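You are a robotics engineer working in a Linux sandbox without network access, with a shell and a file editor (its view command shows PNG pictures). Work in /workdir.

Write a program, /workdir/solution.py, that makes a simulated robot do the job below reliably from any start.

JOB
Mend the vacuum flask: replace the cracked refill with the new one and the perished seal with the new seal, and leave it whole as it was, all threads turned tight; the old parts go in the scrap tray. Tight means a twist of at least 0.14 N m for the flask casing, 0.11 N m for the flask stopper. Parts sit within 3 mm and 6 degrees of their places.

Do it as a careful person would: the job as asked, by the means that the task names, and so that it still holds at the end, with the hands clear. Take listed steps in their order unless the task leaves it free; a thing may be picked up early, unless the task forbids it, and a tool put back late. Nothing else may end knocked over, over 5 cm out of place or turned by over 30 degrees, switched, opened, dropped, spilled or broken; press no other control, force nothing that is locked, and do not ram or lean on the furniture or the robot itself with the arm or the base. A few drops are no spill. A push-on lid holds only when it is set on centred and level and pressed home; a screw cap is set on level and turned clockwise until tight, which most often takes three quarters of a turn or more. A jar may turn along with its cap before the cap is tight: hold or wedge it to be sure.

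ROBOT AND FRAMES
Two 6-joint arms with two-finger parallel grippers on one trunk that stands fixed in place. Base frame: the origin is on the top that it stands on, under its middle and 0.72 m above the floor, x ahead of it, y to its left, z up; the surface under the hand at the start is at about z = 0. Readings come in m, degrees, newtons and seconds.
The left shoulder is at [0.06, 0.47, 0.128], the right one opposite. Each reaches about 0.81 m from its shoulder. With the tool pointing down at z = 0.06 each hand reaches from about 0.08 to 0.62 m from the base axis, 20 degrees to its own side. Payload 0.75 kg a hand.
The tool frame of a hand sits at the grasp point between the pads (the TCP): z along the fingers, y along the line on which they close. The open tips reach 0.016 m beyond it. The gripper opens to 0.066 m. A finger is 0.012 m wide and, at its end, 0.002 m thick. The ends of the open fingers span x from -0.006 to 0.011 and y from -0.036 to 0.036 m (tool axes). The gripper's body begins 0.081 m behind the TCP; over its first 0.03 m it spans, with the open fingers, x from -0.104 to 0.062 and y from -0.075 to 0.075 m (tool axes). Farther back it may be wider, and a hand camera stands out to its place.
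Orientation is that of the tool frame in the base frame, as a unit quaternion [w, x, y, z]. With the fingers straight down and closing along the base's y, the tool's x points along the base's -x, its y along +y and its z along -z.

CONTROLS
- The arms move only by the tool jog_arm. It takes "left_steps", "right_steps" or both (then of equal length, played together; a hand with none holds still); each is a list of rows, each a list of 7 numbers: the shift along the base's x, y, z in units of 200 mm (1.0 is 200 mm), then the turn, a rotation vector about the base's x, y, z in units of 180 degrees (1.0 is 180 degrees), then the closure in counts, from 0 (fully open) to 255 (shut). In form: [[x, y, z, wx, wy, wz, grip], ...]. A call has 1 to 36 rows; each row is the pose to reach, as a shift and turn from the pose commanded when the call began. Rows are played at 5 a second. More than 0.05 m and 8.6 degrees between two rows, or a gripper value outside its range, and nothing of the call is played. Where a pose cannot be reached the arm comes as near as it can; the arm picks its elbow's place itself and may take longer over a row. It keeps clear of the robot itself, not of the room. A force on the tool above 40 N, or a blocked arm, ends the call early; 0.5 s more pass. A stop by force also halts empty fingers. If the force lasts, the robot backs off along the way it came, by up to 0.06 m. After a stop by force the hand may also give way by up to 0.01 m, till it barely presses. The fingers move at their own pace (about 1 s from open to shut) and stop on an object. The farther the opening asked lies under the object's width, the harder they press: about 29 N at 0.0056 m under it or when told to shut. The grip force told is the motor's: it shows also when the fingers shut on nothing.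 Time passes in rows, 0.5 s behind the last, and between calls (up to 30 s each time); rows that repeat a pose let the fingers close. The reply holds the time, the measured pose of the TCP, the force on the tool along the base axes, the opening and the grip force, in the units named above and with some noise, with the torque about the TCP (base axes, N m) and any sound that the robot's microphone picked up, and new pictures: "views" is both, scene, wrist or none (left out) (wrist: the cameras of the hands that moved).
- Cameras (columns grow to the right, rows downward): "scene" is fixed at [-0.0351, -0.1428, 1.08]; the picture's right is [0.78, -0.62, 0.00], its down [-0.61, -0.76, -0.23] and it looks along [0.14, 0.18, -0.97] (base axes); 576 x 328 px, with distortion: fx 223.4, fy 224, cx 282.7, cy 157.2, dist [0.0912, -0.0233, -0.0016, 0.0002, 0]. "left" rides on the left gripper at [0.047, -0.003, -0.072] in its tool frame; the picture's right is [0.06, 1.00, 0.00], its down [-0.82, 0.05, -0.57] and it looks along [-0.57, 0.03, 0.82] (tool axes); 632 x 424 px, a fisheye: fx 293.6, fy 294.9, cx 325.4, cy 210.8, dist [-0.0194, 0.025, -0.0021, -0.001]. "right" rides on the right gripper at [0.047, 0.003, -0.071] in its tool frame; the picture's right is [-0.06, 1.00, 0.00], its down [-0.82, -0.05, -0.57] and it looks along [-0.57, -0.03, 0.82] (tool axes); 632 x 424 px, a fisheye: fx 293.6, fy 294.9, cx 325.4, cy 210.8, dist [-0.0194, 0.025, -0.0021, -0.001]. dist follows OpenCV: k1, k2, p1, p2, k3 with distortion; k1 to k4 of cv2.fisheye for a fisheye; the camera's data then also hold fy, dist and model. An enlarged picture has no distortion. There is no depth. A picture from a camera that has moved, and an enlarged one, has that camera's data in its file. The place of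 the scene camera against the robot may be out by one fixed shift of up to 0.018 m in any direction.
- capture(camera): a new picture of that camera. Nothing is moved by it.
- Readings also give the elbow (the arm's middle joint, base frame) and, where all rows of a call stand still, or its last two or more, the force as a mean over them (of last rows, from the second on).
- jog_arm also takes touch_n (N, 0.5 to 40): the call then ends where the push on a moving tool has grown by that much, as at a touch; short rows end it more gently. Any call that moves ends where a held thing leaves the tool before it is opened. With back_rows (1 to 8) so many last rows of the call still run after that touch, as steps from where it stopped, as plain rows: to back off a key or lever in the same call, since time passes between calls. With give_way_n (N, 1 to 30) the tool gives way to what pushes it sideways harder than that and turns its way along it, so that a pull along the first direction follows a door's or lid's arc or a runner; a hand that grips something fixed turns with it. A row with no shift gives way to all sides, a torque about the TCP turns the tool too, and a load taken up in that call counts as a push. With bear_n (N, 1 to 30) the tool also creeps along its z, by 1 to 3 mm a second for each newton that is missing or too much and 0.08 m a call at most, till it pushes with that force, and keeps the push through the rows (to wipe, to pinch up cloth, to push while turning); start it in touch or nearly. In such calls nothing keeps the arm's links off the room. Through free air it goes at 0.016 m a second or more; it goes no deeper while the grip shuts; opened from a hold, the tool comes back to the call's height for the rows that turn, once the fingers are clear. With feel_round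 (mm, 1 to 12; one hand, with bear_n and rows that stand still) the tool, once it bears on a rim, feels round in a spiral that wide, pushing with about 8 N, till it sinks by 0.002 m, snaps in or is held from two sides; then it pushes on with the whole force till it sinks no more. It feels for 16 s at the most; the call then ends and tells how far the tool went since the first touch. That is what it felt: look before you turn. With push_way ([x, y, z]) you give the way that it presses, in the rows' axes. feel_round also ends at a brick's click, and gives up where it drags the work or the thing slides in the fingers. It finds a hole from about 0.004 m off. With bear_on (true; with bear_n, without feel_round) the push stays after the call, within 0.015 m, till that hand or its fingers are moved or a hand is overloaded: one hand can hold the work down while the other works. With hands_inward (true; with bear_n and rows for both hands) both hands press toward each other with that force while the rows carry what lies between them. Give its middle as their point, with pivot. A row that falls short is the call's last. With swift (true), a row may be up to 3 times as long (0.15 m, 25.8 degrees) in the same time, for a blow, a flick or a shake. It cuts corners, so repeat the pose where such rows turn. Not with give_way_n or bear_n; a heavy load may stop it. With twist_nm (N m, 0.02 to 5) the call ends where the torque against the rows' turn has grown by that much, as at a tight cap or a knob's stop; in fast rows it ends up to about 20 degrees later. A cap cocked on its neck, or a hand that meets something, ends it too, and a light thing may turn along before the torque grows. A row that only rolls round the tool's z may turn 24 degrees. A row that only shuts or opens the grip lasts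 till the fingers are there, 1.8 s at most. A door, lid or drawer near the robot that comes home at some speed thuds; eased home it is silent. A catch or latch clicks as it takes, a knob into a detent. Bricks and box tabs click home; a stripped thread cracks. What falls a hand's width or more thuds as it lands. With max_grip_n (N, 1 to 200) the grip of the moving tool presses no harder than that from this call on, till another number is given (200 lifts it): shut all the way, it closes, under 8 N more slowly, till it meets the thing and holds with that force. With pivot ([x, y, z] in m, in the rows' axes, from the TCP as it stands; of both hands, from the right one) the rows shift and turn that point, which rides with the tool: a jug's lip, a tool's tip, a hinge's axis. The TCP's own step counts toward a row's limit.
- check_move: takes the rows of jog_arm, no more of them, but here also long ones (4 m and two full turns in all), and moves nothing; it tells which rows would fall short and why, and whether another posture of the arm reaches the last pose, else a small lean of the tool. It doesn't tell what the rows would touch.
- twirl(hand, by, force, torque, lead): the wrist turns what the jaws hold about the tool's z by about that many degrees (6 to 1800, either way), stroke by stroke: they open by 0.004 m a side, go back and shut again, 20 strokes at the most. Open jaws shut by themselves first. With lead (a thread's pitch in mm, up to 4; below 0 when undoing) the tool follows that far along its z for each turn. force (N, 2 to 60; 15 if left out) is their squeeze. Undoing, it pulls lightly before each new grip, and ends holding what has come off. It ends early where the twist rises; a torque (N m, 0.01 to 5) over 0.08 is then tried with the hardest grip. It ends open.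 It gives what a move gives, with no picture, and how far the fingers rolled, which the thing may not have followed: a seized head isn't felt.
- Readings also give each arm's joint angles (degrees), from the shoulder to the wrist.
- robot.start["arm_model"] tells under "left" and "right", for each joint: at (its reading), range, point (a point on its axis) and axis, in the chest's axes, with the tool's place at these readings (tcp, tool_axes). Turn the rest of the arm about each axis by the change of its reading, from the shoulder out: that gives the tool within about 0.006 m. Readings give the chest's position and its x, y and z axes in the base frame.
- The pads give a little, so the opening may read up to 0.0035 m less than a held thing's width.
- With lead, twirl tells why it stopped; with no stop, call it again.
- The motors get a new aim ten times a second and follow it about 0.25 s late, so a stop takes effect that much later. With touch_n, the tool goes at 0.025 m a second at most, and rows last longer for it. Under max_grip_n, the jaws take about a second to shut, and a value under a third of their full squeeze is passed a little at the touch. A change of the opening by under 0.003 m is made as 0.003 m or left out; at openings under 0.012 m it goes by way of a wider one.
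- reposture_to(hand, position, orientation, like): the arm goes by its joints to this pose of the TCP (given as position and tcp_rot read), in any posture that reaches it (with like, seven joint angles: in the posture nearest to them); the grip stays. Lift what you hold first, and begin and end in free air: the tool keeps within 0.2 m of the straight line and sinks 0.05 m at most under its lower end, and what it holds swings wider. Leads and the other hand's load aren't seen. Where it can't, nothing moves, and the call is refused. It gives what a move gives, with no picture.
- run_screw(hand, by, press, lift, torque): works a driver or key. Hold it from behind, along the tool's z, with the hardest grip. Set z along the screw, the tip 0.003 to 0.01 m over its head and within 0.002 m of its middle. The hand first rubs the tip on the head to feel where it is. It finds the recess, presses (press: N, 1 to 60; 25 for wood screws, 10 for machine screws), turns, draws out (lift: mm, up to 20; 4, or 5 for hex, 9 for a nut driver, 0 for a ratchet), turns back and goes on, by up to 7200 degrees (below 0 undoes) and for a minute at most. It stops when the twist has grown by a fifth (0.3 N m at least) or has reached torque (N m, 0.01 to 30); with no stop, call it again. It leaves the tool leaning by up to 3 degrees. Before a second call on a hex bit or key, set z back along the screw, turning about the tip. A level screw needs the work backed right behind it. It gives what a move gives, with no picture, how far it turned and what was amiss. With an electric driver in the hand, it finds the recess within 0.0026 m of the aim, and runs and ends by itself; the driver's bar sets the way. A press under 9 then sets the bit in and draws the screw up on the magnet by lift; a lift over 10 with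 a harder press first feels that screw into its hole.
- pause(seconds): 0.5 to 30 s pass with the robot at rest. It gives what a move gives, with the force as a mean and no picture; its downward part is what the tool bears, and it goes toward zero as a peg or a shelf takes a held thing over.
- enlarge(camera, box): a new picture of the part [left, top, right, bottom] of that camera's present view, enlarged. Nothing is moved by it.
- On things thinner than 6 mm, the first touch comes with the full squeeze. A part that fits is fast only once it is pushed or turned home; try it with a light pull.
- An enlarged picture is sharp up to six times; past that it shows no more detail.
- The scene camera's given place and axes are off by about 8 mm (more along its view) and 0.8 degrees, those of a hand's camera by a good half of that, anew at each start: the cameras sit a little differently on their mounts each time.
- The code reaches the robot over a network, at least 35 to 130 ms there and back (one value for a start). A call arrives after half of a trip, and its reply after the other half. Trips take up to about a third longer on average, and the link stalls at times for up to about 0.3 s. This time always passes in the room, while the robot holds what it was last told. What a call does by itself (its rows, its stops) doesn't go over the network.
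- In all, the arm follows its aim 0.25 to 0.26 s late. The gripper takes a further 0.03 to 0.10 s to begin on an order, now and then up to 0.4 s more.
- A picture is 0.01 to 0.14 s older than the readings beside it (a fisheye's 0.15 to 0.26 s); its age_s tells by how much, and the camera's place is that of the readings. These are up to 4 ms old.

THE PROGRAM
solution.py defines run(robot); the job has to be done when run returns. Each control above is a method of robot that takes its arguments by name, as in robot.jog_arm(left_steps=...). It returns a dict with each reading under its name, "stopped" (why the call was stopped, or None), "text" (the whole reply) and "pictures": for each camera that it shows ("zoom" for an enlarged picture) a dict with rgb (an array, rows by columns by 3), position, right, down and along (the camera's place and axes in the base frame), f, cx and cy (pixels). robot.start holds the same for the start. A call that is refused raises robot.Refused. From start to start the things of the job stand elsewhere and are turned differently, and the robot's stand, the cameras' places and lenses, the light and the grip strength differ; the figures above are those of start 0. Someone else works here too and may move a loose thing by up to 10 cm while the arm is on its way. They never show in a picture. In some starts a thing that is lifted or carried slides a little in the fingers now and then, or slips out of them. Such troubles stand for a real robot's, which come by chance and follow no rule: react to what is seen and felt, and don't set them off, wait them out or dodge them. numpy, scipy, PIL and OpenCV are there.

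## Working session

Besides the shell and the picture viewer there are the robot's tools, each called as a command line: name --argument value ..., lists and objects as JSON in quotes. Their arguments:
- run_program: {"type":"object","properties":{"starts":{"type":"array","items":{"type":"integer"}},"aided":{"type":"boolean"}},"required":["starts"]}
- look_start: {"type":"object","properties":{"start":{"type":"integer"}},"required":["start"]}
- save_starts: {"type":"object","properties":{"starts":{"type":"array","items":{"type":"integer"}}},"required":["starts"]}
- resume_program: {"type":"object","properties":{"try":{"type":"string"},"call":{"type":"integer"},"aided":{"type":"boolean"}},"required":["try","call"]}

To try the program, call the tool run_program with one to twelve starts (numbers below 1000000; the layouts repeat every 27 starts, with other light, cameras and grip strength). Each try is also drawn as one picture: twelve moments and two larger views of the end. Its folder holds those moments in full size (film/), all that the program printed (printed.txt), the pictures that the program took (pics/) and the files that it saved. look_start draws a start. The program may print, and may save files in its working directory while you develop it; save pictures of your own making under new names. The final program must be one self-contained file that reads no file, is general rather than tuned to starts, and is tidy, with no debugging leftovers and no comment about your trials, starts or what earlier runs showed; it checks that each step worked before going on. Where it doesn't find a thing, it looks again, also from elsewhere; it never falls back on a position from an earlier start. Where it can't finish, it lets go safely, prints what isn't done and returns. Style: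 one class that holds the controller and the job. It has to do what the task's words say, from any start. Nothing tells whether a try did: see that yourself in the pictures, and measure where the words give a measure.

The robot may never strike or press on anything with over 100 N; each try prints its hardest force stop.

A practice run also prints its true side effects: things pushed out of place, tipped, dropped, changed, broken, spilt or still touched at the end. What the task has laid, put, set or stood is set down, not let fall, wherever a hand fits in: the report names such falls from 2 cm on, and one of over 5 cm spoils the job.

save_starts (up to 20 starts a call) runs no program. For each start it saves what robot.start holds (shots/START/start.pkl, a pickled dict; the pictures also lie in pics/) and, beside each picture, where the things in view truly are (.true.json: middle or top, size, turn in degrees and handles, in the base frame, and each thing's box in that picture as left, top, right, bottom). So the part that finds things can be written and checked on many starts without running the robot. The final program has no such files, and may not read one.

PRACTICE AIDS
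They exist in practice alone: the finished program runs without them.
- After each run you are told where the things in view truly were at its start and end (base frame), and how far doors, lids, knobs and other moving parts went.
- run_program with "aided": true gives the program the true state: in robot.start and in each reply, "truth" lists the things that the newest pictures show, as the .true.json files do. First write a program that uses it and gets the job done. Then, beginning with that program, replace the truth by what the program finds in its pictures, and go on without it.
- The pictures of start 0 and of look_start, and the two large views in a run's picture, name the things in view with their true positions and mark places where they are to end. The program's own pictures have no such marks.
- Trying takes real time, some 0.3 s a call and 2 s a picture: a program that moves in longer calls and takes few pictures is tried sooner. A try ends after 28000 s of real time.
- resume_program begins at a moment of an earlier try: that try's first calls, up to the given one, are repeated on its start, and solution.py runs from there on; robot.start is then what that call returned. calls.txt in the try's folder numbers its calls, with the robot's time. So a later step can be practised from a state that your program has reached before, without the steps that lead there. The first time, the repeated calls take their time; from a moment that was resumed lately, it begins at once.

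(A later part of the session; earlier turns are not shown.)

```bash
cd /workdir; cat src/g_skills.py | head -420
```

```text
    # ---- Handling ----

    def hold(self, hand, thing, base, axis=UP, shape=None, square=False):
        """Notes that the hand carries a part whose base is there; the pads square up one that hangs between them."""
        shape, (point, axes) = shape or thing.shape, self.pose(hand)
        base, axis = (base - point) @ axes, axis @ axes
        if square and not shape.aside.any():
            base, axis = base * [1, 0, 1], unit(axis * [1, 0, 1])
        end = min(shape.radius, shape.height / 2)
        middles = base + np.outer(np.linspace(end, shape.height - end, 5), axis) + PINCH
        hand.load = Record(thing=thing, shape=shape, base=base, axis=axis,
                           balls=np.column_stack([middles, [shape.radius] * 5]))

    def check_load(self, hand):
        """Makes sure that the load is still there, and sees whether it has slid or swung in the fingers."""
        shape = hand.load.shape
        self.require(self.feels(hand, shape), f"the {hand.load.thing.name} has slipped from the fingers")
        if not self.sight_load(hand, hand, shape.grip) and shape.height > 0.1:
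            self.sight_slid_load(hand)

    @staticmethod
    def load_dip(hand):
        """How far the fingers dip when the load is upright."""
        dip = np.degrees(np.arctan2(-hand.load.axis[2], -hand.load.axis[0]))
        return 90 if abs(dip - 90) < 12 else dip

    def feels(self, hand, shape):
        """Whether the fingers are shut on something as wide as this part."""
        return hand.closure == SHUT and shape.widths[0] < self.opening(hand) < shape.widths[1]

    def carries(self, hand, thing):
        return hand.load is not None and hand.load.thing is thing

    def held_foot(self):
        return self.load_pose(self.holder)[0]

    def upright(self, hand, base, axes):
        """The hand's pose, in about this attitude, that has the load upright with its base at a place."""
        axes = turned(np.cross(axes @ hand.load.axis, UP)) @ axes
        return base - axes @ hand.load.base, axes

    def at_work(self, roll=0):
        """The worker's attitude over the work spot, clear of the holder."""
        return attitude(self.work.bearing + 180 + roll)

    def park(self, hand):
        mirror = 1 if hand.side == "left" else -1
        self.travel(hand, np.array([0.22, 0.4 * mirror, SAFE_HEIGHT]), attitude(-90 * mirror))

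    def find(self, hand, thing, axes=None):
        """Brings the hand over a standing thing and measures its place; one that is not there is searched for."""
        for _ in range(3):
            if thing.standing:
                facing = self.plan_pick(hand, thing, ANY_DIP).axes if axes is None else axes
                self.travel(hand, self.way_in(thing, facing)[0], facing)
                if self.measure(hand, thing):
                    return
            self.search(hand, thing)
            if thing.lying:
                self.pick_fallen(hand, thing)
                self.put_aside(hand)
        raise RuntimeError(f"the {thing.name} can't be made out")

    def reach_round(self, hand, thing, axes):
        """Takes the open fingers from over a thing that was just found down to where they grip it."""
        self.travel(hand, self.way_in(thing, axes)[0], axes)
        self.settle(hand, self.way_in(thing, axes)[1], axes, 0.0015)
        self.require(self.measure(hand, thing), f"the {thing.name} is no longer in its place")
        self.grip(hand, thing.shape.gape)
        self.settle(hand, self.way_in(thing, axes)[1], axes)
        self.go_straight(hand, self.way_in(thing, axes)[2], axes, step=0.01 if thing.shape.aside.any() else 0.02)

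    def lift(self, hand, thing, base, axis=UP):
        """Shuts the fingers on a thing whose base is there and lifts it a little."""
        self.grip(hand, 0, thing.shape.squeeze)
        self.require(self.feels(hand, thing.shape), f"the fingers missed the {thing.name}")
        self.hold(hand, thing, base, axis, square=True)
        thing.standing, thing.lying = False, None
        self.rise(hand, self.pose(hand)[0][2] + 0.02)

    def pick(self, hand, thing, dips=(90,)):
        """Takes a standing thing that was just found."""
        plan = self.plan_pick(hand, thing, dips)
        self.require(plan.risk < 6, f"there is no room to take the {thing.name}")
        self.reach_round(hand, thing, plan.axes)
        self.lift(hand, thing, thing.place)

    def pick_fallen(self, hand, thing):
        """Takes a part that lies on its side, with the fingers leaning toward its base so that it can be stood up."""
        shape, found, dips = thing.shape, thing.lying, np.array([120, 110, 100, 90])
        grip = found.base + found.axis * shape.grip - 0.007 * UP
        risks = self.risk(hand, grip + np.zeros((4, 3)), attitude(bearing_of(found.axis), dips)) + 0.01 * (120 - dips)
        self.require(risks.min() < 10, f"there is no room to take the fallen {thing.name}")
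        axes = attitude(bearing_of(found.axis), dips[risks.argmin()])
        self.travel(hand, grip + 0.12 * UP, axes)
        for height in (shape.radius + 0.02, 0):
            view = self.close_up(hand, found.base + np.outer([0, shape.height], found.axis), shape.radius + 0.015)
            found = match(view, shape, found.base, found.axis, loosely(0.006, 3))
            self.debug_fit(view, thing, found)
            self.require(found.share > 0.6, f"the fallen {thing.name} is no longer in its place")
            grip, axes = found.base + found.axis * shape.grip - 0.007 * UP, attitude(bearing_of(found.axis), dips[risks.argmin()])
            self.settle(hand, grip + (shape.radius + 0.02) * UP, axes)
            self.go_straight(hand, grip + height * UP, axes)
        self.lift(hand, thing, found.base, found.axis)

    def lift_off(self, hand):
        """Takes a load that is over the flask straight up till it is seen to be clear of it."""
        for _ in range(5):
            base = self.load_pose(hand)[0]
            short = self.flask.shape.height + 0.024 - base[2]
            if not self.flask.standing or apart(base, self.flask.place) > 0.03 or short < 0.008:
                return
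            self.go_straight(hand, *self.upright(hand, self.flask.place + UP * (base[2] + short), self.pose(hand)[1]), 0.004)
            self.check_load(hand)

    def withdraw(self, hand, height):
        """Takes open fingers up to a height; from round a wide part they first step aside, so as not to brush it."""
        point, axes = self.pose(hand)
        if any(thing.standing and thing.shape.stand_back and apart(point, thing.place) < 0.012
               and point[2] < thing.shape.height for thing in self.things):
            self.go_straight(hand, point + 0.024 * np.cross(UP, axes[:, 1]) + 0.008 * UP, axes, 0.004, 0.03)
        self.rise(hand, height)

    def let_go(self, hand, width=None):
        """Opens the fingers and takes them up clear of the load."""
        load, (base, axis) = hand.load, self.load_pose(hand)
        self.grip(hand, width or load.shape.gape)
        hand.load = None
        self.withdraw(hand, base[2] + load.shape.height * max(axis[2], 0) + 0.025 + 0.05 * np.hypot(*axis[:2]))
        self.grip(hand, WIDEST)

    def bring(self, hand, base, axes):
        """Carries the load till it hangs upright with its base at a place, and checks it there."""
        self.travel(hand, *self.upright(hand, base, axes))
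        self.check_load(hand)
        self.require(self.load_pose(hand)[1][2] > 0.98, f"the {hand.load.thing.name} has swung in the fingers")

    def set_down(self, hand, plan):
        """Carries the load to the planned spot and stands it there."""
        thing = hand.load.thing
        self.bring(hand, plan.spot + 0.025 * UP, plan.axes)
        bears = self.push_down(hand, *self.upright(hand, plan.spot - 0.008 * UP, plan.axes))
        self.require(bears and self.feels(hand, hand.load.shape) and self.load_pose(hand)[0][2] < 0.015,
                     f"the {thing.name} didn't meet the table")
        self.put(thing, self.load_pose(hand)[0] * [1, 1, 0], 0.003)
        self.let_go(hand)

    def put_aside(self, hand, good=0.0):
        """Stands the load where it is out of the way and easily taken again."""
        self.lift_off(hand)
        self.set_down(hand, self.choose_spot(hand, hand.load.thing, self.load_pose(hand)[0] * [1, 1, 0], self.load_dip(hand),
                                             lambda: sum(self.waiting_risks(self.work).values()), good))

    def make_room(self, *things):
        """The worker moves those of the waiting parts that stand in the way of the work, or are hard to take."""
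        hand = self.worker
        for thing in things:
            if not thing.standing:
                self.find(hand, thing)
            if self.waiting_risks(self.work)[thing.name] > self.moving_risk(thing):
                self.find(hand, thing)
                self.pick(hand, thing, ANY_DIP)
                self.put_aside(hand)

    def fetch(self, thing):
        """The worker takes a waiting part from straight above; one that stands or sits badly for that is moved first."""
        hand = self.worker
        if self.carries(hand, thing) and self.load_dip(hand) != 90:
            self.put_aside(hand)
        if not self.carries(hand, thing):
            self.find(hand, thing)
            if self.plan_pick(hand, thing).risk > self.plan_pick(hand, thing, ANY_DIP).risk + 2 * MOVING_RISK:
                self.pick(hand, thing, ANY_DIP)
                self.put_aside(hand)
                self.find(hand, thing)
            self.pick(hand, thing)

    def take_from_side(self, hold, thing):
        """The holder looks at what stands on the work spot, comes in level and grips a part of it."""
        hand, flask, way = self.holder, self.flask, toward(self.work.bearing)
        axes = attitude(self.work.bearing, hold.dip)
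        if self.carries(hand, thing):
            return
        self.back_out()
        self.travel(hand, flask.place + UP * (hold.height + 0.035) - 0.075 * way, axes)
        self.require(self.measure(hand, flask), "the flask is no longer in its place")
        self.settle(hand, flask.place + UP * (hold.height + 0.006) - 0.045 * way, axes, 0.0015)
        self.require(self.measure(hand, flask), "the flask is no longer in its place")
        self.go_straight(hand, flask.place + UP * hold.height + hold.past * way, axes)
        self.grip(hand, 0, hold.shape.squeeze)
        self.require(self.feels(hand, hold.shape), f"the holder missed the {thing.name}")
        self.lean_down(hand)
        if flask.shape is FOOT:
            self.measure(hand, flask)
        self.hold(hand, thing, flask.place + UP * hold.base, shape=hold.shape)
        self.work.rest = self.joints(hand)

    def back_out(self):
        """If the holder is at the flask, it opens and leaves the way it came."""
        hand = self.holder
        point, axes = self.pose(hand)
        if apart(point, self.flask.place) < 0.04 and point[2] < 0.16:
            self.grip(hand, WIDEST)
            hand.load = None
            self.go_straight(hand, point - 0.065 * toward(self.work.bearing) + 0.025 * UP, axes, 0.004, 0.03)

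    def swing_back(self, way):
        """With the worker's fingers open round the casing, the holder rights the foot and the worker swings back."""
        hand, flask = self.worker, self.flask
        self.grip(hand, WIDEST)
        if apart(self.pose(hand)[0], flask.place) > 0.012 or self.pose(hand)[0][2] > FLASK.grip + 0.025:
            self.put(self.casing, flask.place + UP * (CASING_SEAT + self.casing_height() - self.work.closed), 0.002)
            self.casing.standing = False
            self.reach_round(hand, self.casing, self.at_work())
        if np.linalg.norm(self.pose(self.holder, self.work.rest)[0] - self.pose(self.holder)[0]) > 0.0025:
            self.glide(self.holder, *self.pose(self.holder, self.work.rest))
            self.lean_down(self.holder)
        self.settle(hand, self.casing_middle(), self.at_work(-way * STROKE / 2), 0.0015)

    def stroke(self, way, **options):
        """One turn of the worker's wrist on the casing: way 1 undoes it, -1 does it up; true if a twist ended it."""
        self.swing_back(way)
        twisted = self.roll(self.worker, way * STROKE, **options)
        self.require(self.feels(self.worker, CASING) and self.feels(self.holder, FOOT), "a hand has lost the flask")
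        return twisted

    def nip_up(self):
        """Turns the casing on in small steps; true once it stands against its stop."""
        hand, twists = self.worker, [0.0]
        self.swing_back(-1)
        while len(twists) < 32 and (len(twists) < 10 or max(twists[-3:]) > TIGHT):
            self.roll(hand, -2 if twists[-1] < HOME_TWIST else 0)
            twists.append(self.reading[hand.side + "_wrist_torque"][2])
            if np.mean(twists[-2:]) > HOME_TWIST - 0.02 or sum(twist > 1.6 * TIGHT for twist in twists) > 14:
                self.debug_twists(twists)
                self.roll(hand, 2)
                print(f"The casing is tight at {twists[-1]:.2f} N m.")
                return True
        self.debug_twists(twists)
        return False

    def lower_on_foot(self, seat, axes):
        """Lowers the worker's load from just over the held foot to its seat, steered by the holder's camera."""
        hand, name = self.worker, self.worker.load.thing.name
        for offset in (0, 0.001, -0.001, 0.002, -0.002):
            miss = offset * toward(self.work.bearing)
            for height in (0.052, 0.044):
                self.settle(hand, *self.upright(hand, self.held_foot() + miss + UP * height, axes))
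                self.require(self.sight_load(self.holder, hand, 0.045), f"the {name} can't be seen over the foot")
            self.push_down(hand, *self.upright(hand, self.held_foot() + miss + UP * (seat - 0.004), axes), force=6)
            if self.load_pose(hand)[0][2] - self.held_foot()[2] < seat + 0.0025:
                return
            self.rise(hand, self.pose(hand)[0][2] + 0.012)
        raise RuntimeError(f"the {name} doesn't go home on the foot")

    def press_top(self, width, force, roll=0):
        """Presses on top of the flask with the fingertips; tells how much higher than it should it stands then."""
        hand, top, axes = self.worker, self.flask.place + UP * self.flask.shape.height, self.at_work(roll)
        self.grip(hand, width)
        self.settle(hand, top + 0.01 * UP, axes)
        self.push_down(hand, top - 0.006 * UP, axes, force)
        proud = self.pose(hand)[0][2] - top[2]
        self.rise(hand, top[2] + max(proud, 0) + HOVER)
        self.grip(hand, WIDEST)
        return proud

    def tray_in_place(self):
        """Whether the holder sees no bare table where the tray is thought to be."""
        table = from_above(self.overview(self.holder), "table", TRAY_RIM)[0]
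        self.debug_tray(table[gap_to_tray(self.tray, map_points()) < -0.015].sum())
        return table[gap_to_tray(self.tray, map_points()) < -0.015].sum() < 50

    def place_tray(self, views, within):
        """Finds the tray in these views, within so much of where it was."""
        found = find_tray([self.place_view(view) for view in views], apart(map_points(), self.tray.place) < within)
        if found.merit > 0.08:
            found.bearing += 180 * round((self.tray.bearing - found.bearing) / 180)
            self.tray = found

    def lay_in_tray(self, aside, turn, dip):
        """The holder lays its load on the floor of the tray."""
        hand, load = self.holder, self.holder.load
        plan = self.plan_tray(aside, turn, dip)
        axis = plan.axes @ load.axis
        middle = plan.spot + UP * (load.shape.height / 2 * abs(axis[2]) + load.shape.radius * np.hypot(*axis[:2]))
        point = middle - axis * load.shape.height / 2 - plan.axes @ load.base
        self.travel(hand, point + 0.06 * UP, plan.axes)
        if self.tray_in_place():
            self.settle(hand, point + 0.04 * UP, plan.axes, 0.002)
            bears = self.push_down(hand, point - 0.012 * UP, plan.axes, step=0.004)
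            self.require(self.feels(hand, load.shape), f"the {load.thing.name} has slipped from the fingers")
            if bears and self.pose(hand)[0][2] < point[2] + 0.016:
                return self.let_go(hand, min(load.shape.gape, 2 * load.shape.radius + 0.012))
            self.rise(hand, point[2] + 0.06)
        print("Looking for the scrap tray.")
        self.set_down(hand, self.choose_spot(hand, load.thing, self.flask.place, self.load_dip(hand),
                                             lambda: risk_of(gap_to_tray(self.tray, load.thing.place) - 0.1)))
        self.place_tray(self.survey(hand, STATIONS), 0.15)
        raise RuntimeError("the scrap tray was not in its place")

    # ---- The job ----

    def look_around(self):
        for hand in self.hands:
            self.rise(hand, SAFE_HEIGHT - 0.02)
            self.find_own_fingers(hand)
            self.park(hand)
        for stations in (STATIONS, MORE_STATIONS):
            for hand in self.hands:
                self.overviews += self.survey(hand, stations)
                self.park(hand)
            self.take_stock()
            missing = [thing.name for thing in (self.flask, self.refill, self.seal) if not thing.standing]
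            missing += ["scrap tray"] * int(self.tray.merit < 0.1)
            if not missing:
                break
        self.require(not missing, "not found: " + ", ".join(missing))
        self.holder, self.worker = sorted(self.hands, key=lambda hand: self.reach_of(hand, self.tray.place))

    def grip_flask(self):
        """Stands the flask where both hands can work on it, and the spare parts out of their way, and takes hold of it."""
        hand, flask = self.worker, self.flask
        if hand.load:
            self.put_aside(hand)
        for thing in [part for part in (self.refill, self.seal) if not part.standing] + [flask]:
            self.find(hand, thing)
        self.work = self.choose_work_spot()
        if apart(self.work.spot, flask.place) > 0.005:
            self.pick(hand, flask, ANY_DIP)
            flask.place[:] = self.work.spot
            self.set_down(hand, Record(**vars(self.plan_pick(hand, flask, [self.load_dip(hand)])), spot=self.work.spot))
        self.make_room(self.refill, self.seal)
        self.find(hand, flask, self.at_work())
        self.require(apart(flask.place, self.work.spot) < 0.015, "the flask is not on the work spot")
        self.take_from_side(FOOT_HOLD, flask)
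        self.work.closed = self.casing_height()

    def unscrew_casing(self):
        """Turns the casing off stroke by stroke, till a light pull lifts it from the foot."""
        hand, flask = self.worker, self.flask
        for _ in range(24):
            self.stroke(1)
            if self.casing_height() > self.work.closed + 0.004:
                self.nudge(hand, UP * 0.018, step=0.004)
                if self.casing_height() > self.work.closed + 0.0105:
                    self.hold(hand, self.casing, self.pose(hand)[0] - UP * (FLASK.grip - THREAD_START), square=True)
                    flask.shape = SEALED
                    self.put(flask, flask.place, 0.003)
                    self.lean_down(self.holder)
                    return
                self.nudge(hand, -UP * 0.018, step=0.004)
        raise RuntimeError("the casing doesn't come off")

    def park_casing(self):
        hand = self.worker
        if self.flask.shape is FLASK:
            self.unscrew_casing()
        if self.carries(hand, self.casing):
            self.put_aside(hand, sum(self.waiting_risks(self.work).values()))
        else:
            self.make_room(self.casing)

    def pull_old_seal(self):
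        """The holder keeps the old refill down while the worker pulls the seal off its neck."""
        hand, flask, axes = self.worker, self.flask, self.at_work()
        if flask.shape is SEALED:
            self.find(hand, flask, axes)
            self.take_from_side(REFILL_HOLD, self.old_refill)
            self.reach_round(hand, flask, axes)
            self.grip(hand, 0)
            self.require(self.feels(hand, OLD_SEAL), "the fingers missed the perished seal")
            point, (held, held_axes) = self.pose(hand)[0], self.pose(self.holder)
            for _ in range(14):
                self.glide(self.holder, held - 0.002 * UP, held_axes)
                self.glide(hand, point + 0.007 * UP, axes)
                pulled = (self.pose(hand)[0] - point - self.pose(self.holder)[0] + held)[2]
                if pulled > 0.0045:
                    break
            self.settle(self.holder, held, held_axes, 0.002)
            self.require(pulled > 0.0045, "the perished seal doesn't come off")
            self.hold(hand, self.old_seal, flask.place + UP * SEAL_SEAT + self.pose(hand)[0] - point)
            flask.shape = UNSEALED
        if hand.load:
            self.lift_off(hand)
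        self.travel(hand, flask.place + UP * 0.215 + 0.13 * toward(self.work.bearing), axes)
        self.place_tray([view for view in self.overviews if view.hand is self.holder], 0.03)
        self.work.side = min((1, -1), key=lambda side: self.plan_tray(0.02 * side, 0, 100).risk
                             + self.plan_tray(-0.037 * side, 90, 90).risk)

    def in_tray(self, thing):
        """Whether an old part that has got out of the fingers is found in the tray."""
        if not thing.standing and not any(self.carries(hand, thing) for hand in self.hands):
            self.search(min(self.hands, key=lambda hand: self.reach_of(hand, thing.place) + bool(hand.load)), thing)
            return gap_to_tray(self.tray, thing.place) < -0.015
        return False

    def scrap_old_refill(self):
        hand, flask, refill = self.holder, self.flask, self.old_refill
        if flask.shape is UNSEALED:
            self.take_from_side(REFILL_HOLD, refill)
            flask.shape = FOOT
        if self.in_tray(refill):
            return
        if refill.lying:
            self.pick_fallen(hand, refill)
        elif not hand.load:
            self.find(hand, refill)
            self.pick(hand, refill, (10, 30))
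        self.lift_off(hand)
        self.lay_in_tray(0.02 * self.work.side, 0, 90 + self.load_dip(hand))

    def scrap_old_seal(self):
        """The worker stands the old seal where the holder can take it, and the holder lays it in the tray."""
        hand, seal = self.holder, self.old_seal

        def holder_risk():
            return self.plan_pick(hand, seal, ANY_DIP[:3], others=[]).risk

        if self.in_tray(seal):
```

```bash
cd /workdir; sed -n 420,580p src/g_skills.py
```

```text
        if self.in_tray(seal):
            return self.park(self.worker)
        if seal.standing and holder_risk() > 2:
            self.find(self.worker, seal)
            self.pick(self.worker, seal, ANY_DIP)
        if self.carries(self.worker, seal):
            self.set_down(self.worker, self.choose_spot(self.worker, seal, self.flask.place, self.load_dip(self.worker), holder_risk))
        self.park(self.worker)
        if not self.carries(hand, seal):
            self.find(hand, seal)
            self.pick(hand, seal, ANY_DIP)
        self.lay_in_tray(-0.037 * self.work.side, 90, self.load_dip(hand))

    def fit_new_refill(self):
        hand, flask = self.worker, self.flask
        if not self.carries(self.holder, flask):
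            self.find(hand, flask)
            self.park(hand)
            self.take_from_side(FOOT_HOLD, flask)
        if flask.shape is FOOT:
            self.fetch(self.refill)
            self.bring(hand, flask.place + UP * 0.06, self.at_work())
            self.lower_on_foot(SOCKET_FLOOR, self.at_work())
            self.let_go(hand)
            flask.shape = UNSEALED
        self.confirm(self.refill, FOOT)

    def confirm(self, thing, without):
        """The worker makes sure that a part which it has just fitted is there, and measures the flask with it."""
        hand, flask = self.worker, self.flask
        self.put(flask, flask.place, 0.002)
        self.travel(hand, self.way_in(flask, self.at_work())[0], self.at_work())
        self.require(self.has_on(hand, thing, without), f"the {thing.name} is not on the flask")
        self.require(self.measure(hand, flask), f"the {thing.name} doesn't sit as it should")

    def lower_on_neck(self):
        """Sets the new seal on the refill's neck, which it looks at past the seal."""
        hand, flask, axes = self.worker, self.flask, self.at_work()
        for offset in ([0, 0, 0], [0, 0, 0], [0.0012, 0, 0], [-0.0012, 0, 0], [0, 0.0012, 0], [0, -0.0012, 0]):
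            self.lift_off(hand)
            self.bring(hand, flask.place + UP * 0.183, axes)
            self.measure(hand, flask)
            self.go_straight(hand, *self.upright(hand, flask.place + offset + UP * 0.163, axes), step=0.01)
            self.push_down(hand, *self.upright(hand, flask.place + offset + UP * SEAL_SEAT, axes), step=0.002)
            self.check_load(hand)
            base, axis = self.load_pose(hand)
            self.debug_neck(base, axis)
            if base[2] < SEAL_SEAT + 0.0073 and axis[2] > 0.99:
                return
        raise RuntimeError("the new seal doesn't go onto the neck")

    def fit_new_seal(self):
        hand, flask = self.worker, self.flask
        if flask.shape is UNSEALED:
            self.fetch(self.seal)
            self.lower_on_neck()
            self.let_go(hand)
            flask.shape = SEALED
        self.require(any(self.press_top(0.029, force, roll) < 0.0013 for force, roll in ((17, 0), (27, 30), (27, -30))),
                     "the new seal doesn't go home")
        self.confirm(self.seal, UNSEALED)

    def put_casing_on(self):
        hand, flask, axes = self.worker, self.flask, self.at_work(STROKE / 2)
        if flask.shape is FLASK:
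            return
        self.fetch(self.casing)
        self.lift_off(hand)
        self.bring(hand, flask.place + UP * 0.185, axes)
        self.settle(hand, *self.upright(hand, flask.place + UP * 0.178, axes))
        self.require(not self.push_down(hand, *self.upright(hand, flask.place + UP * 0.14, axes), step=0.006),
                     "the casing meets the seal")
        self.go_straight(hand, *self.upright(hand, flask.place + UP * 0.08, axes), 0.002)
        self.check_load(hand)
        self.lower_on_foot(THREAD_START, axes)
        self.nudge(hand, -0.003 * UP)
        self.roll(hand, -STROKE)
        self.put(flask, self.load_pose(hand)[0] * [1, 1, 0], 0.001)
        flask.shape, hand.load = FLASK, None

    def tighten_casing(self):
        """Turns the casing down till the twist rises, and then in small steps against its stop."""
        self.put_casing_on()
        self.require(any(self.stroke(-1, twist_nm=0.2) and self.nip_up() for _ in range(20)), "the casing doesn't get tight")
        if self.casing_height() > self.work.closed + 0.0018:
            self.unscrew_casing()
            raise RuntimeError("the casing got tight before it was home")

    def finish(self):
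        """Checks that the flask stands whole with its cup home, and takes the hands clear."""
        hand, flask = self.worker, self.flask
        self.grip(hand, WIDEST)
        self.withdraw(hand, FLASK.height + HOVER)
        self.put(flask, flask.place, 0.003)
        self.find(hand, flask, self.at_work())
        self.require(self.press_top(0.03, 12) < 0.002, "the cup stands proud")
        self.back_out()
        self.put(flask, flask.place, 0.003)
        self.find(hand, flask, self.at_work())
        for hand in (self.worker, self.holder):
            self.park(hand)

    def has_on(self, hand, thing, without):
        """Looks whether a part is on the flask, or whether that has the given shape without it, and notes which."""
        flask = self.flask
        view = self.close_up(hand, flask.place + np.outer([0, thing.stage.height + 0.01], UP), 0.04)
        shares = [match(view, shape, flask.place, UP, loosely(0.004, 1.5)).share for shape in (thing.stage, without)]
        self.debug_stage(view, thing, shares)
        flask.shape = without if shares[1] > max(shares[0], 0.55) else thing.stage
        thing.place[:] = flask.place
        return flask.shape is thing.stage

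    def recover(self):
        """After a step went wrong: takes empty hands up and clear, and notes what has left the fingers."""
        self.call("pause", seconds=1.0)
        for hand in self.hands:
            if hand.load and self.feels(hand, hand.load.shape):
                continue
            lost, base = (hand.load.thing, self.load_pose(hand)[0]) if hand.load else (None, None)
            hand.load = None
            if hand is self.holder and self.work:
                self.back_out()
            self.grip(hand, WIDEST if self.opening(hand) > 0.03 else 0.022)
            self.withdraw(hand, FLASK.height + 0.03)
            self.grip(hand, WIDEST)
            if lost:
                print(f"The {lost.name} has left the {hand.side} hand.")
                if lost.stage and apart(base, self.flask.place) < 0.025:
                    self.travel(hand, *self.lookout(hand))
                    self.has_on(hand, lost, self.flask.shape)
                lost.place[:] = base * [1, 1, 0]

    def lookout(self, hand):
        """A pose from which the hand sees the whole flask, even with its casing loose."""
        if hand is self.worker:
            return self.flask.place + 0.25 * UP + 0.03 * toward(self.work.bearing), self.at_work()
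        return self.flask.place + 0.14 * UP - 0.09 * toward(self.work.bearing), attitude(self.work.bearing, 45)

    def attempt(self, step):
        """Runs a step, again if it fails; true once it has worked."""
        for _ in range(4):
            try:
                step()
                return True
            except (RuntimeError, self.robot.Refused) as trouble:
                print(f"{step.__name__}: {trouble}")
                self.debug_trouble()
                self.recover()
        return False

    def mend(self):
        steps = [self.look_around, self.grip_flask, self.unscrew_casing, self.park_casing, self.pull_old_seal,
                 self.scrap_old_refill, self.scrap_old_seal, self.fit_new_refill, self.fit_new_seal,
                 self.put_casing_on, self.tighten_casing, self.finish]
        while steps and self.attempt(steps[0]):
            steps.pop(0)
        print("Not done: " + ", ".join(step.__name__ for step in steps) if steps else "The flask is mended.")
```

```bash
cd /workdir; cat src/e_ctrl.py | head -300
```

```text
class FlaskMender:
    """The controller of both arms, and the job."""

    def __init__(self, robot):
        self.robot = robot
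        self.reading = dict(robot.start)
        # What is believed of both arms' errors and of the things' places, and the covariance of that.
        self.belief = np.zeros(24)
        self.doubt = np.diag(np.tile(ERROR_SIZE, 2) ** 2)
        self.belief, self.doubt = np.pad(self.belief, (0, 3 * len(THINGS))), np.pad(self.doubt, (0, 3 * len(THINGS)))
        self.hands = []
        for first, side in ((0, "left"), (12, "right")):
            self.hands.append(Record(
                side=side, slots=np.arange(first, first + 12), errors=self.belief[first:first + 12],
                tips_seen=(FINGERTIPS - CAMERA_AT[side]) @ CAMERA_AXES[side], lens=robot.start["pictures"][side],
                closure=OPEN, load=None, last_look=np.zeros(6), slack=np.zeros(6)))
        self.things = []
        for first, (name, shape, stage) in zip(range(24, len(self.belief), 3), THINGS):
            self.things.append(Record(name=name, shape=shape, stage=stage, slots=np.arange(first, first + 3),
                                      place=self.belief[first:first + 3], standing=False, lying=None))
        self.flask, self.casing, self.refill, self.seal, self.old_refill, self.old_seal = self.things
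        self.overviews = []
        self.worker = self.holder = self.work = None
        self.tray = self.bare = self.clutter = self.off_table = None

    # ---- Readings and the model of the arms ----

    def call(self, control, **arguments):
        reply = getattr(self.robot, control)(**arguments)
        self.reading.update(reply)
        return reply

    @staticmethod
    def require(condition, complaint):
        if not condition:
            raise RuntimeError(complaint)

    def opening(self, hand):
        return self.reading[hand.side + "_opening"]

    def read_pose(self, hand):
        w, x, y, z = self.reading[hand.side + "_tcp_rot"]
        return np.array(self.reading[hand.side + "_position"]), Rotation.from_quat([x, y, z, w]).as_matrix()

    def joints(self, hand):
        """The joint angles as read, sharpened by the finer reading of the tool's pose."""
        told = np.radians(np.delete(self.reading[hand.side + "_joint angles"], 2))
        sharp = inverse(hand.side, *self.read_pose(hand), told[3])
        return sharp if np.abs(sharp - told).max() < 0.03 else told

    def pose(self, hand, joints=None, errors=None):
        """Where the pinch point truly is, and the tool's true axes."""
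        joints = self.joints(hand) if joints is None else joints
        errors = hand.errors if errors is None else errors
        tcp, axes = forward(hand.side, joints + errors[:6])[:2]
        return tcp + errors[6:9] + axes @ PINCH, axes

    def solve(self, hand, point, axes):
        """The joint readings that truly put the pinch point there; NaN where the arm can't."""
        joints = inverse(hand.side, point - axes @ PINCH - hand.errors[6:9], axes) - hand.errors[:6]
        within = ((joints > JOINT_LOW) & (joints < JOINT_HIGH)).all(-1, keepdims=True)
        return np.where(within, joints, np.nan)

    def camera(self, hand, joints, errors=None):
        errors = hand.errors if errors is None else errors
        point, axes = self.pose(hand, joints, errors)
        camera_axes = axes @ turned(errors[9:]) @ CAMERA_AXES[hand.side]
        return point + axes @ (FINGERTIPS - PINCH) - camera_axes @ hand.tips_seen, camera_axes

    def load_pose(self, hand):
        """The base and the axis of what the hand holds."""
        point, axes = self.pose(hand)
        return point + axes @ hand.load.base, axes @ hand.load.axis

    def fresh_view(self, hand, picture):
        view = make_view(picture)
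        view.hand, view.joints, view.opening, view.load = hand, self.joints(hand), self.opening(hand), hand.load
        return self.place_view(view)

    def place_view(self, view):
        """Gives a view the true place of its camera, and of the fingers, the load and the post in front of it."""
        hand = view.hand
        view.eye, view.axes = self.camera(hand, view.joints)
        point, axes = self.pose(hand, view.joints)
        corners = FINGER + FINGERTIPS - PINCH + [0, view.opening / 2, 0]
        shaft = SHAFT_FOOT + grid([-0.03, 0.03], [-0.03, 0.03]).reshape(-1, 1, 3) + np.outer([0.04, 0.6], SHAFT_WAY)
        solids = [point + (corners * [1, side, 1]) @ axes.T for side in (-1, 1)] + [shaft.reshape(-1, 3)]
        if view.load:
            ring = view.load.base + view.load.shape.radius * toward(np.arange(0, 360, 30))[:, :2] @ across(view.load.axis)
            solids.append(point + np.vstack([ring, ring + view.load.axis * view.load.shape.height]) @ axes.T)
        view.screens = [ConvexHull(solid).equations - [0, 0, 0, 0.0005] for solid in solids]
        return view

    # ---- Plain moves ----

    def play(self, hand, poses, closure=None, **options):
        """Sets the fingers and takes the tool through poses (as read), one to a row; true if a twist ended that."""
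        tcp, axes = self.read_pose(hand)
        poses = [pose for pair in zip([(tcp, axes), *poses], poses) for pose in poses_between(*pair, 0.048, 0.145)]
        if closure is not None:
            hand.closure, poses = closure, [(tcp, axes), *poses]
        postures = inverse(hand.side, *map(np.array, zip((tcp, axes), *poses)), self.joints(hand)[3])
        for change in np.nan_to_num(np.diff(postures, axis=0)):
            hand.slack = np.clip(hand.slack + change, -JOINT_PLAY, JOINT_PLAY)
        for first in range(0, len(poses), 36):
            part = poses[first:first + 36]
            rows = [[*((p - tcp) / 0.2).tolist(), *(turn_between(axes, a) / np.pi).tolist(), hand.closure] for p, a in part]
            stopped = self.call("jog_arm", **{hand.side + "_steps": rows}, views="none", **options)["stopped"]
            if stopped:
                self.require("torque grew" in stopped, stopped)
                return True
            tcp, axes = part[-1]
        return False

    def nudge(self, hand, shift, turn=(0, 0, 0), step=0.02):
        """Shifts and turns the tool along a straight line; returns both as one vector."""
        tcp, axes = self.read_pose(hand)
        self.play(hand, poses_between((tcp, axes), (tcp + shift, turned(turn) @ axes), step, 0.12))
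        return np.r_[shift, turn]

    def glide(self, hand, point, axes, step=0.02):
        """Heads straight for a true pose. A joint that turns back is asked for its play on top."""
        now = self.joints(hand)
        change = inverse(hand.side, point - axes @ PINCH - hand.errors[6:9], axes, now[3]) - hand.errors[:6] - now
        self.require(np.isfinite(change).all(), f"the {hand.side} hand can't reach its aim")
        change += (np.sign(change) * JOINT_PLAY - hand.slack) * np.minimum(1, np.abs(change) / np.radians(0.15)) ** 2
        (tcp, start), (aim, end) = forward(hand.side, now)[:2], forward(hand.side, now + change)[:2]
        return self.nudge(hand, aim - tcp, turn_between(start, end), step)

    def settle(self, hand, point, axes, within=0.001):
        """Goes to a true pose nearby and works off what the soft joints leave over."""
        for _ in range(6):
            now, now_axes = self.pose(hand)
            if np.linalg.norm((point - now) * [1, 1, 0.6]) < within and np.linalg.norm(turn_between(now_axes, axes)) < 6 * within + 0.003:
                return
            self.glide(hand, point, axes)

    def go_straight(self, hand, point, axes, within=0.001, step=0.02):
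        """A straight way in short stretches, each of which corrects the last one's drift."""
        start = self.pose(hand)[0]
        count = int(np.linalg.norm(point - start) / step) + 1
        for k in range(1, count + 1):
            self.glide(hand, start + (point - start) * k / count, axes, step / 3)
        self.settle(hand, point, axes, within)

    def rise(self, hand, height):
        """Takes the pinch straight up to a height, unless it is there already."""
        point, axes = self.pose(hand)
        if point[2] < height - 0.004:
            self.go_straight(hand, np.r_[point[:2], height], axes, 0.004, 0.03)

    def push_down(self, hand, point, axes, force=4, step=0.003):
        """Lowers the pinch toward a point; true if it bears on something with that force first. It then eases off."""
        free, push, stalls, strain = 5.0, 0.0, 0, np.zeros(6)
        while self.pose(hand)[0][2] > point[2] + 0.0005:
            height = self.pose(hand)[0][2]
            if stalls < 2 and push < free + 8:
                strain += self.glide(hand, np.r_[point[:2], height - step], axes)
            else:
                strain += self.nudge(hand, -0.0025 * UP)
            push = self.reading[hand.side + "_ft_force"][2]
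            if height - self.pose(hand)[0][2] > step / 2 and push < free + 4:
                free, stalls, strain = max(push, 0), 0, np.zeros(6)
                continue
            stalls += 1
            if push - free > force + 10 * (stalls == 1) or push > 32 or stalls > 5 + force / 1.5:
                self.nudge(hand, -0.8 * strain[:3], -0.8 * strain[3:], 0.005)
                return True
        return False

    def lean_down(self, hand):
        """Leans lightly on a standing thing that the hand holds, as the joints might else creep and lift it."""
        for _ in range(7):
            if self.reading[hand.side + "_ft_force"][2] < 4:
                self.nudge(hand, -0.003 * UP)

    def grip(self, hand, width, force=200):
        """Opens the fingers to a width or, with none, shuts them on what is between them."""
        self.play(hand, [self.read_pose(hand)], closure_for(width), max_grip_n=force)

    def roll(self, hand, degrees, **options):
        """Grips hard and turns the last joint alone, anticlockwise above zero; true if a twist ended that."""
        tcp, axes = self.read_pose(hand)
        angles = np.radians(np.r_[np.linspace(0, degrees, int(abs(degrees) / 6) + 2)[1:], degrees])
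        return self.play(hand, [(tcp, axes @ about(2, -angle)) for angle in angles], SHUT, max_grip_n=200, **options)

    # ---- Keeping clear ----

    def balls(self, hand, joints, load=None):
        """Balls (x, y, z, radius) that cover the hand, its load and, last of all, nine for the arm."""
        tcp, axes, elbow, wrist = forward(hand.side, joints + hand.errors[:6])
        finger = FINGER_BALLS + [0, WIDEST / 2, 0, 0]
        local = np.vstack([finger, finger * [1, -1, 1, 1], HAND_BALLS] + ([] if load is None else [load.balls]))
        middles = [tcp[..., None, :] + np.einsum("...ij,kj->...ki", axes, local[:, :3])]
        for start, end, shares in ((wrist, elbow, [0.15, 0.3, 0.45, 0.6, 0.8]), (elbow, SHOULDER[hand.side], [0, 0.2, 0.4, 0.6])):
            middles.append(start[..., None, :] + (end - start)[..., None, :] * np.array(shares)[:, None])
        middles = np.concatenate(middles, -2) + hand.errors[6:9]
        radii = np.r_[local[:, 3], [0.04] * 5, [0.055] * 4]
        return np.concatenate([middles, np.broadcast_to(radii[:, None], middles.shape[:-1] + (1,))], -1)

    def room_at(self, points, ignore=(), clutter=True):
        """The distance of points from the post, the tray, the job's things and whatever else stands there."""
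        gaps = [gap_to_cylinder(points, SHAFT_FOOT, POST_RADIUS, POST_HEIGHT),
                np.linalg.norm(np.cross(points - SHAFT_FOOT, SHAFT_WAY), axis=-1) - SHAFT_RADIUS]
        gaps += [gap_to_cylinder(points, thing.place, thing.shape.radius, thing.place[2] + thing.shape.height)
                 for thing in self.things if thing.standing and thing.name not in [other.name for other in ignore]]
        if self.tray is not None:
            gaps.append(gap_to_prism(gap_to_tray(self.tray, points), points, TRAY_RIM))
        if self.clutter is not None and clutter:
            gaps.append(gap_to_prism(on_map(self.clutter, points), points, CLUTTER_HEIGHT))
        return np.min(gaps, 0)

    def clearance(self, hand, joints, ignore=(), load=None, others=None, table=False):
        """The least gap round the arm in each of these postures; -1 for one that it can't take.

        others are the balls of the other arm; left out, that arm counts where it now is.
        """
        balls = self.balls(hand, joints, load)
        middles, radii = balls[..., :3], balls[..., 3]
        gaps = self.room_at(middles, ignore)
        for side, shoulder in SHOULDER.items():
            part = slice(0, -9 if side == hand.side else None)
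            for radius, height in ((0.105, 0.02), (0.062, 0.17)):
                gaps[..., part] = np.minimum(gaps[..., part], gap_to_cylinder(middles[..., part, :], shoulder, radius, height))
        other = self.hands[hand is self.hands[0]]
        others = self.balls(other, self.joints(other), other.load) if others is None else others
        if len(others):
            gaps_between = cdist(np.nan_to_num(middles).reshape(-1, 3), others[:, :3]) - others[:, 3]
            gaps = np.minimum(gaps, gaps_between.min(1).reshape(gaps.shape))
        if table:
            gaps = np.minimum(gaps, middles[..., 2] + 0.016)
        return np.nan_to_num((gaps - radii).min(-1), nan=-1.0)

    def plan_route(self, hand, goal, ignore=()):
        """Corners (joint angles) of a short, low way to the goal that keeps well clear of everything."""
        start = self.joints(hand)
        ends, end_axes = self.pose(hand, np.array([start, goal]))
        middle, middle_axes = self.pose(hand, (start + goal) / 2)
        detours = grid(*[[0, -0.06, 0.06, -0.13, 0.13]] * 2).reshape(-1, 3)
        routes = []
        for level in (0, 0.05, 0.1, 0.15, 0.19, 0.23, 0.27, 0.3, 0.33):
            raised = np.vstack([ends, middle + detours])
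            raised[:, 2] = np.maximum(raised[:, 2], level)
            corners = self.solve(hand, raised, np.concatenate([end_axes, [middle_axes] * len(detours)]))
            corners[:2] = np.where(np.isnan(corners[:2]), [start, goal], corners[:2])
            routes += [[start, corners[0], via, corners[1], goal]
                       for via in [corners[:2].mean(0), *corners[2:]] if not np.isnan(via).any()]
        routes = np.array(routes)
        legs = np.diff(routes, axis=1)
        postures = routes[:, :-1, None] + legs[:, :, None] * np.linspace(0.05, 1, 12)[:, None]
        gaps = self.clearance(hand, postures, ignore, hand.load, table=True)
        lengths = np.linalg.norm(legs * [1, 1, 1, 0.5, 0.5, 0.2], axis=-1)
        tight = 8 * risk_of(gaps)
        cost = lengths.sum(1) + (tight.mean(2) * (lengths + 0.1)).sum(1) + 0.3 * tight.max((1, 2))
        heights = self.pose(hand, routes[:, 1:4])[0][..., 2].mean(1)
        # A load travels low, where a slip does least harm; an empty hand passes over whatever may have been moved.
        cost += 8 * heights if hand.load else 60 * np.maximum(0.23 - heights, 0) * max(0, np.linalg.norm((ends[1] - ends[0])[:2]) - 0.06)
        best, at_ends = cost.argmin(), self.clearance(hand, np.array([start, goal]), ignore, hand.load, table=True)
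        self.require(gaps[best].min() > min(0, *at_ends) - 0.02, f"the {hand.side} hand has no free way")
        return routes[best], gaps[best].min()

    def postures_along(self, hand, corners):
        """Joint angles along a route, one set for each row."""
        postures, pace = [], 0.02 if hand.load else 0.04
        for start, end in zip(corners[:-1], corners[1:]):
            tcps, turns = forward(hand.side, np.linspace(start, end, 41))[:2]
            shift = np.linalg.norm(np.diff(tcps, axis=0), axis=1).max()
            turn = max(np.linalg.norm(turn_between(a, b)) for a, b in zip(turns[:-1], turns[1:]))
            count = int(np.ceil(max(40 * shift / pace, 40 * turn / 0.13, np.abs(end - start).max() / 0.15) - 0.02))
            postures += list(np.linspace(start, end, count + 1)[1:])
        return postures

    def travel(self, hand, point, axes, ignore=()):
        """Takes the hand through free air to a true pose."""
        goal = self.solve(hand, point, axes)
        self.require(np.isfinite(goal).all(), f"the {hand.side} hand can't reach its aim")
        postures = self.postures_along(hand, self.plan_route(hand, goal, ignore)[0])
        postures = [posture for posture in postures[:-1] if abs(posture[4]) > 0.1] + postures[-1:]
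        while postures:
            bend = self.joints(hand)[4]
            stretch = list(takewhile(lambda posture: posture[4] * bend > 0, postures))
            if stretch:
                self.play(hand, [forward(hand.side, posture)[:2] for posture in stretch])
            del postures[:len(stretch) or self.cross_over(hand, postures)]

    def cross_over(self, hand, postures):
        """Rows can't take the wrist through straight, so the arm goes by its joints; tells how many postures on."""
        for count, posture in enumerate(postures[:6], 1):
            tcp, axes = forward(hand.side, posture)[:2]
            x, y, z, w = Rotation.from_matrix(axes).as_quat()
            try:
                reply = self.call("reposture_to", hand=hand.side, position=tcp.tolist(), orientation=[w, x, y, z],
                                  like=np.insert(np.degrees(posture), 2, 0).tolist())
            except self.robot.Refused:
                continue
            self.require(not reply["stopped"], reply["stopped"])
            return count
        raise RuntimeError(f"the {hand.side} arm finds no way to turn its wrist over")
```

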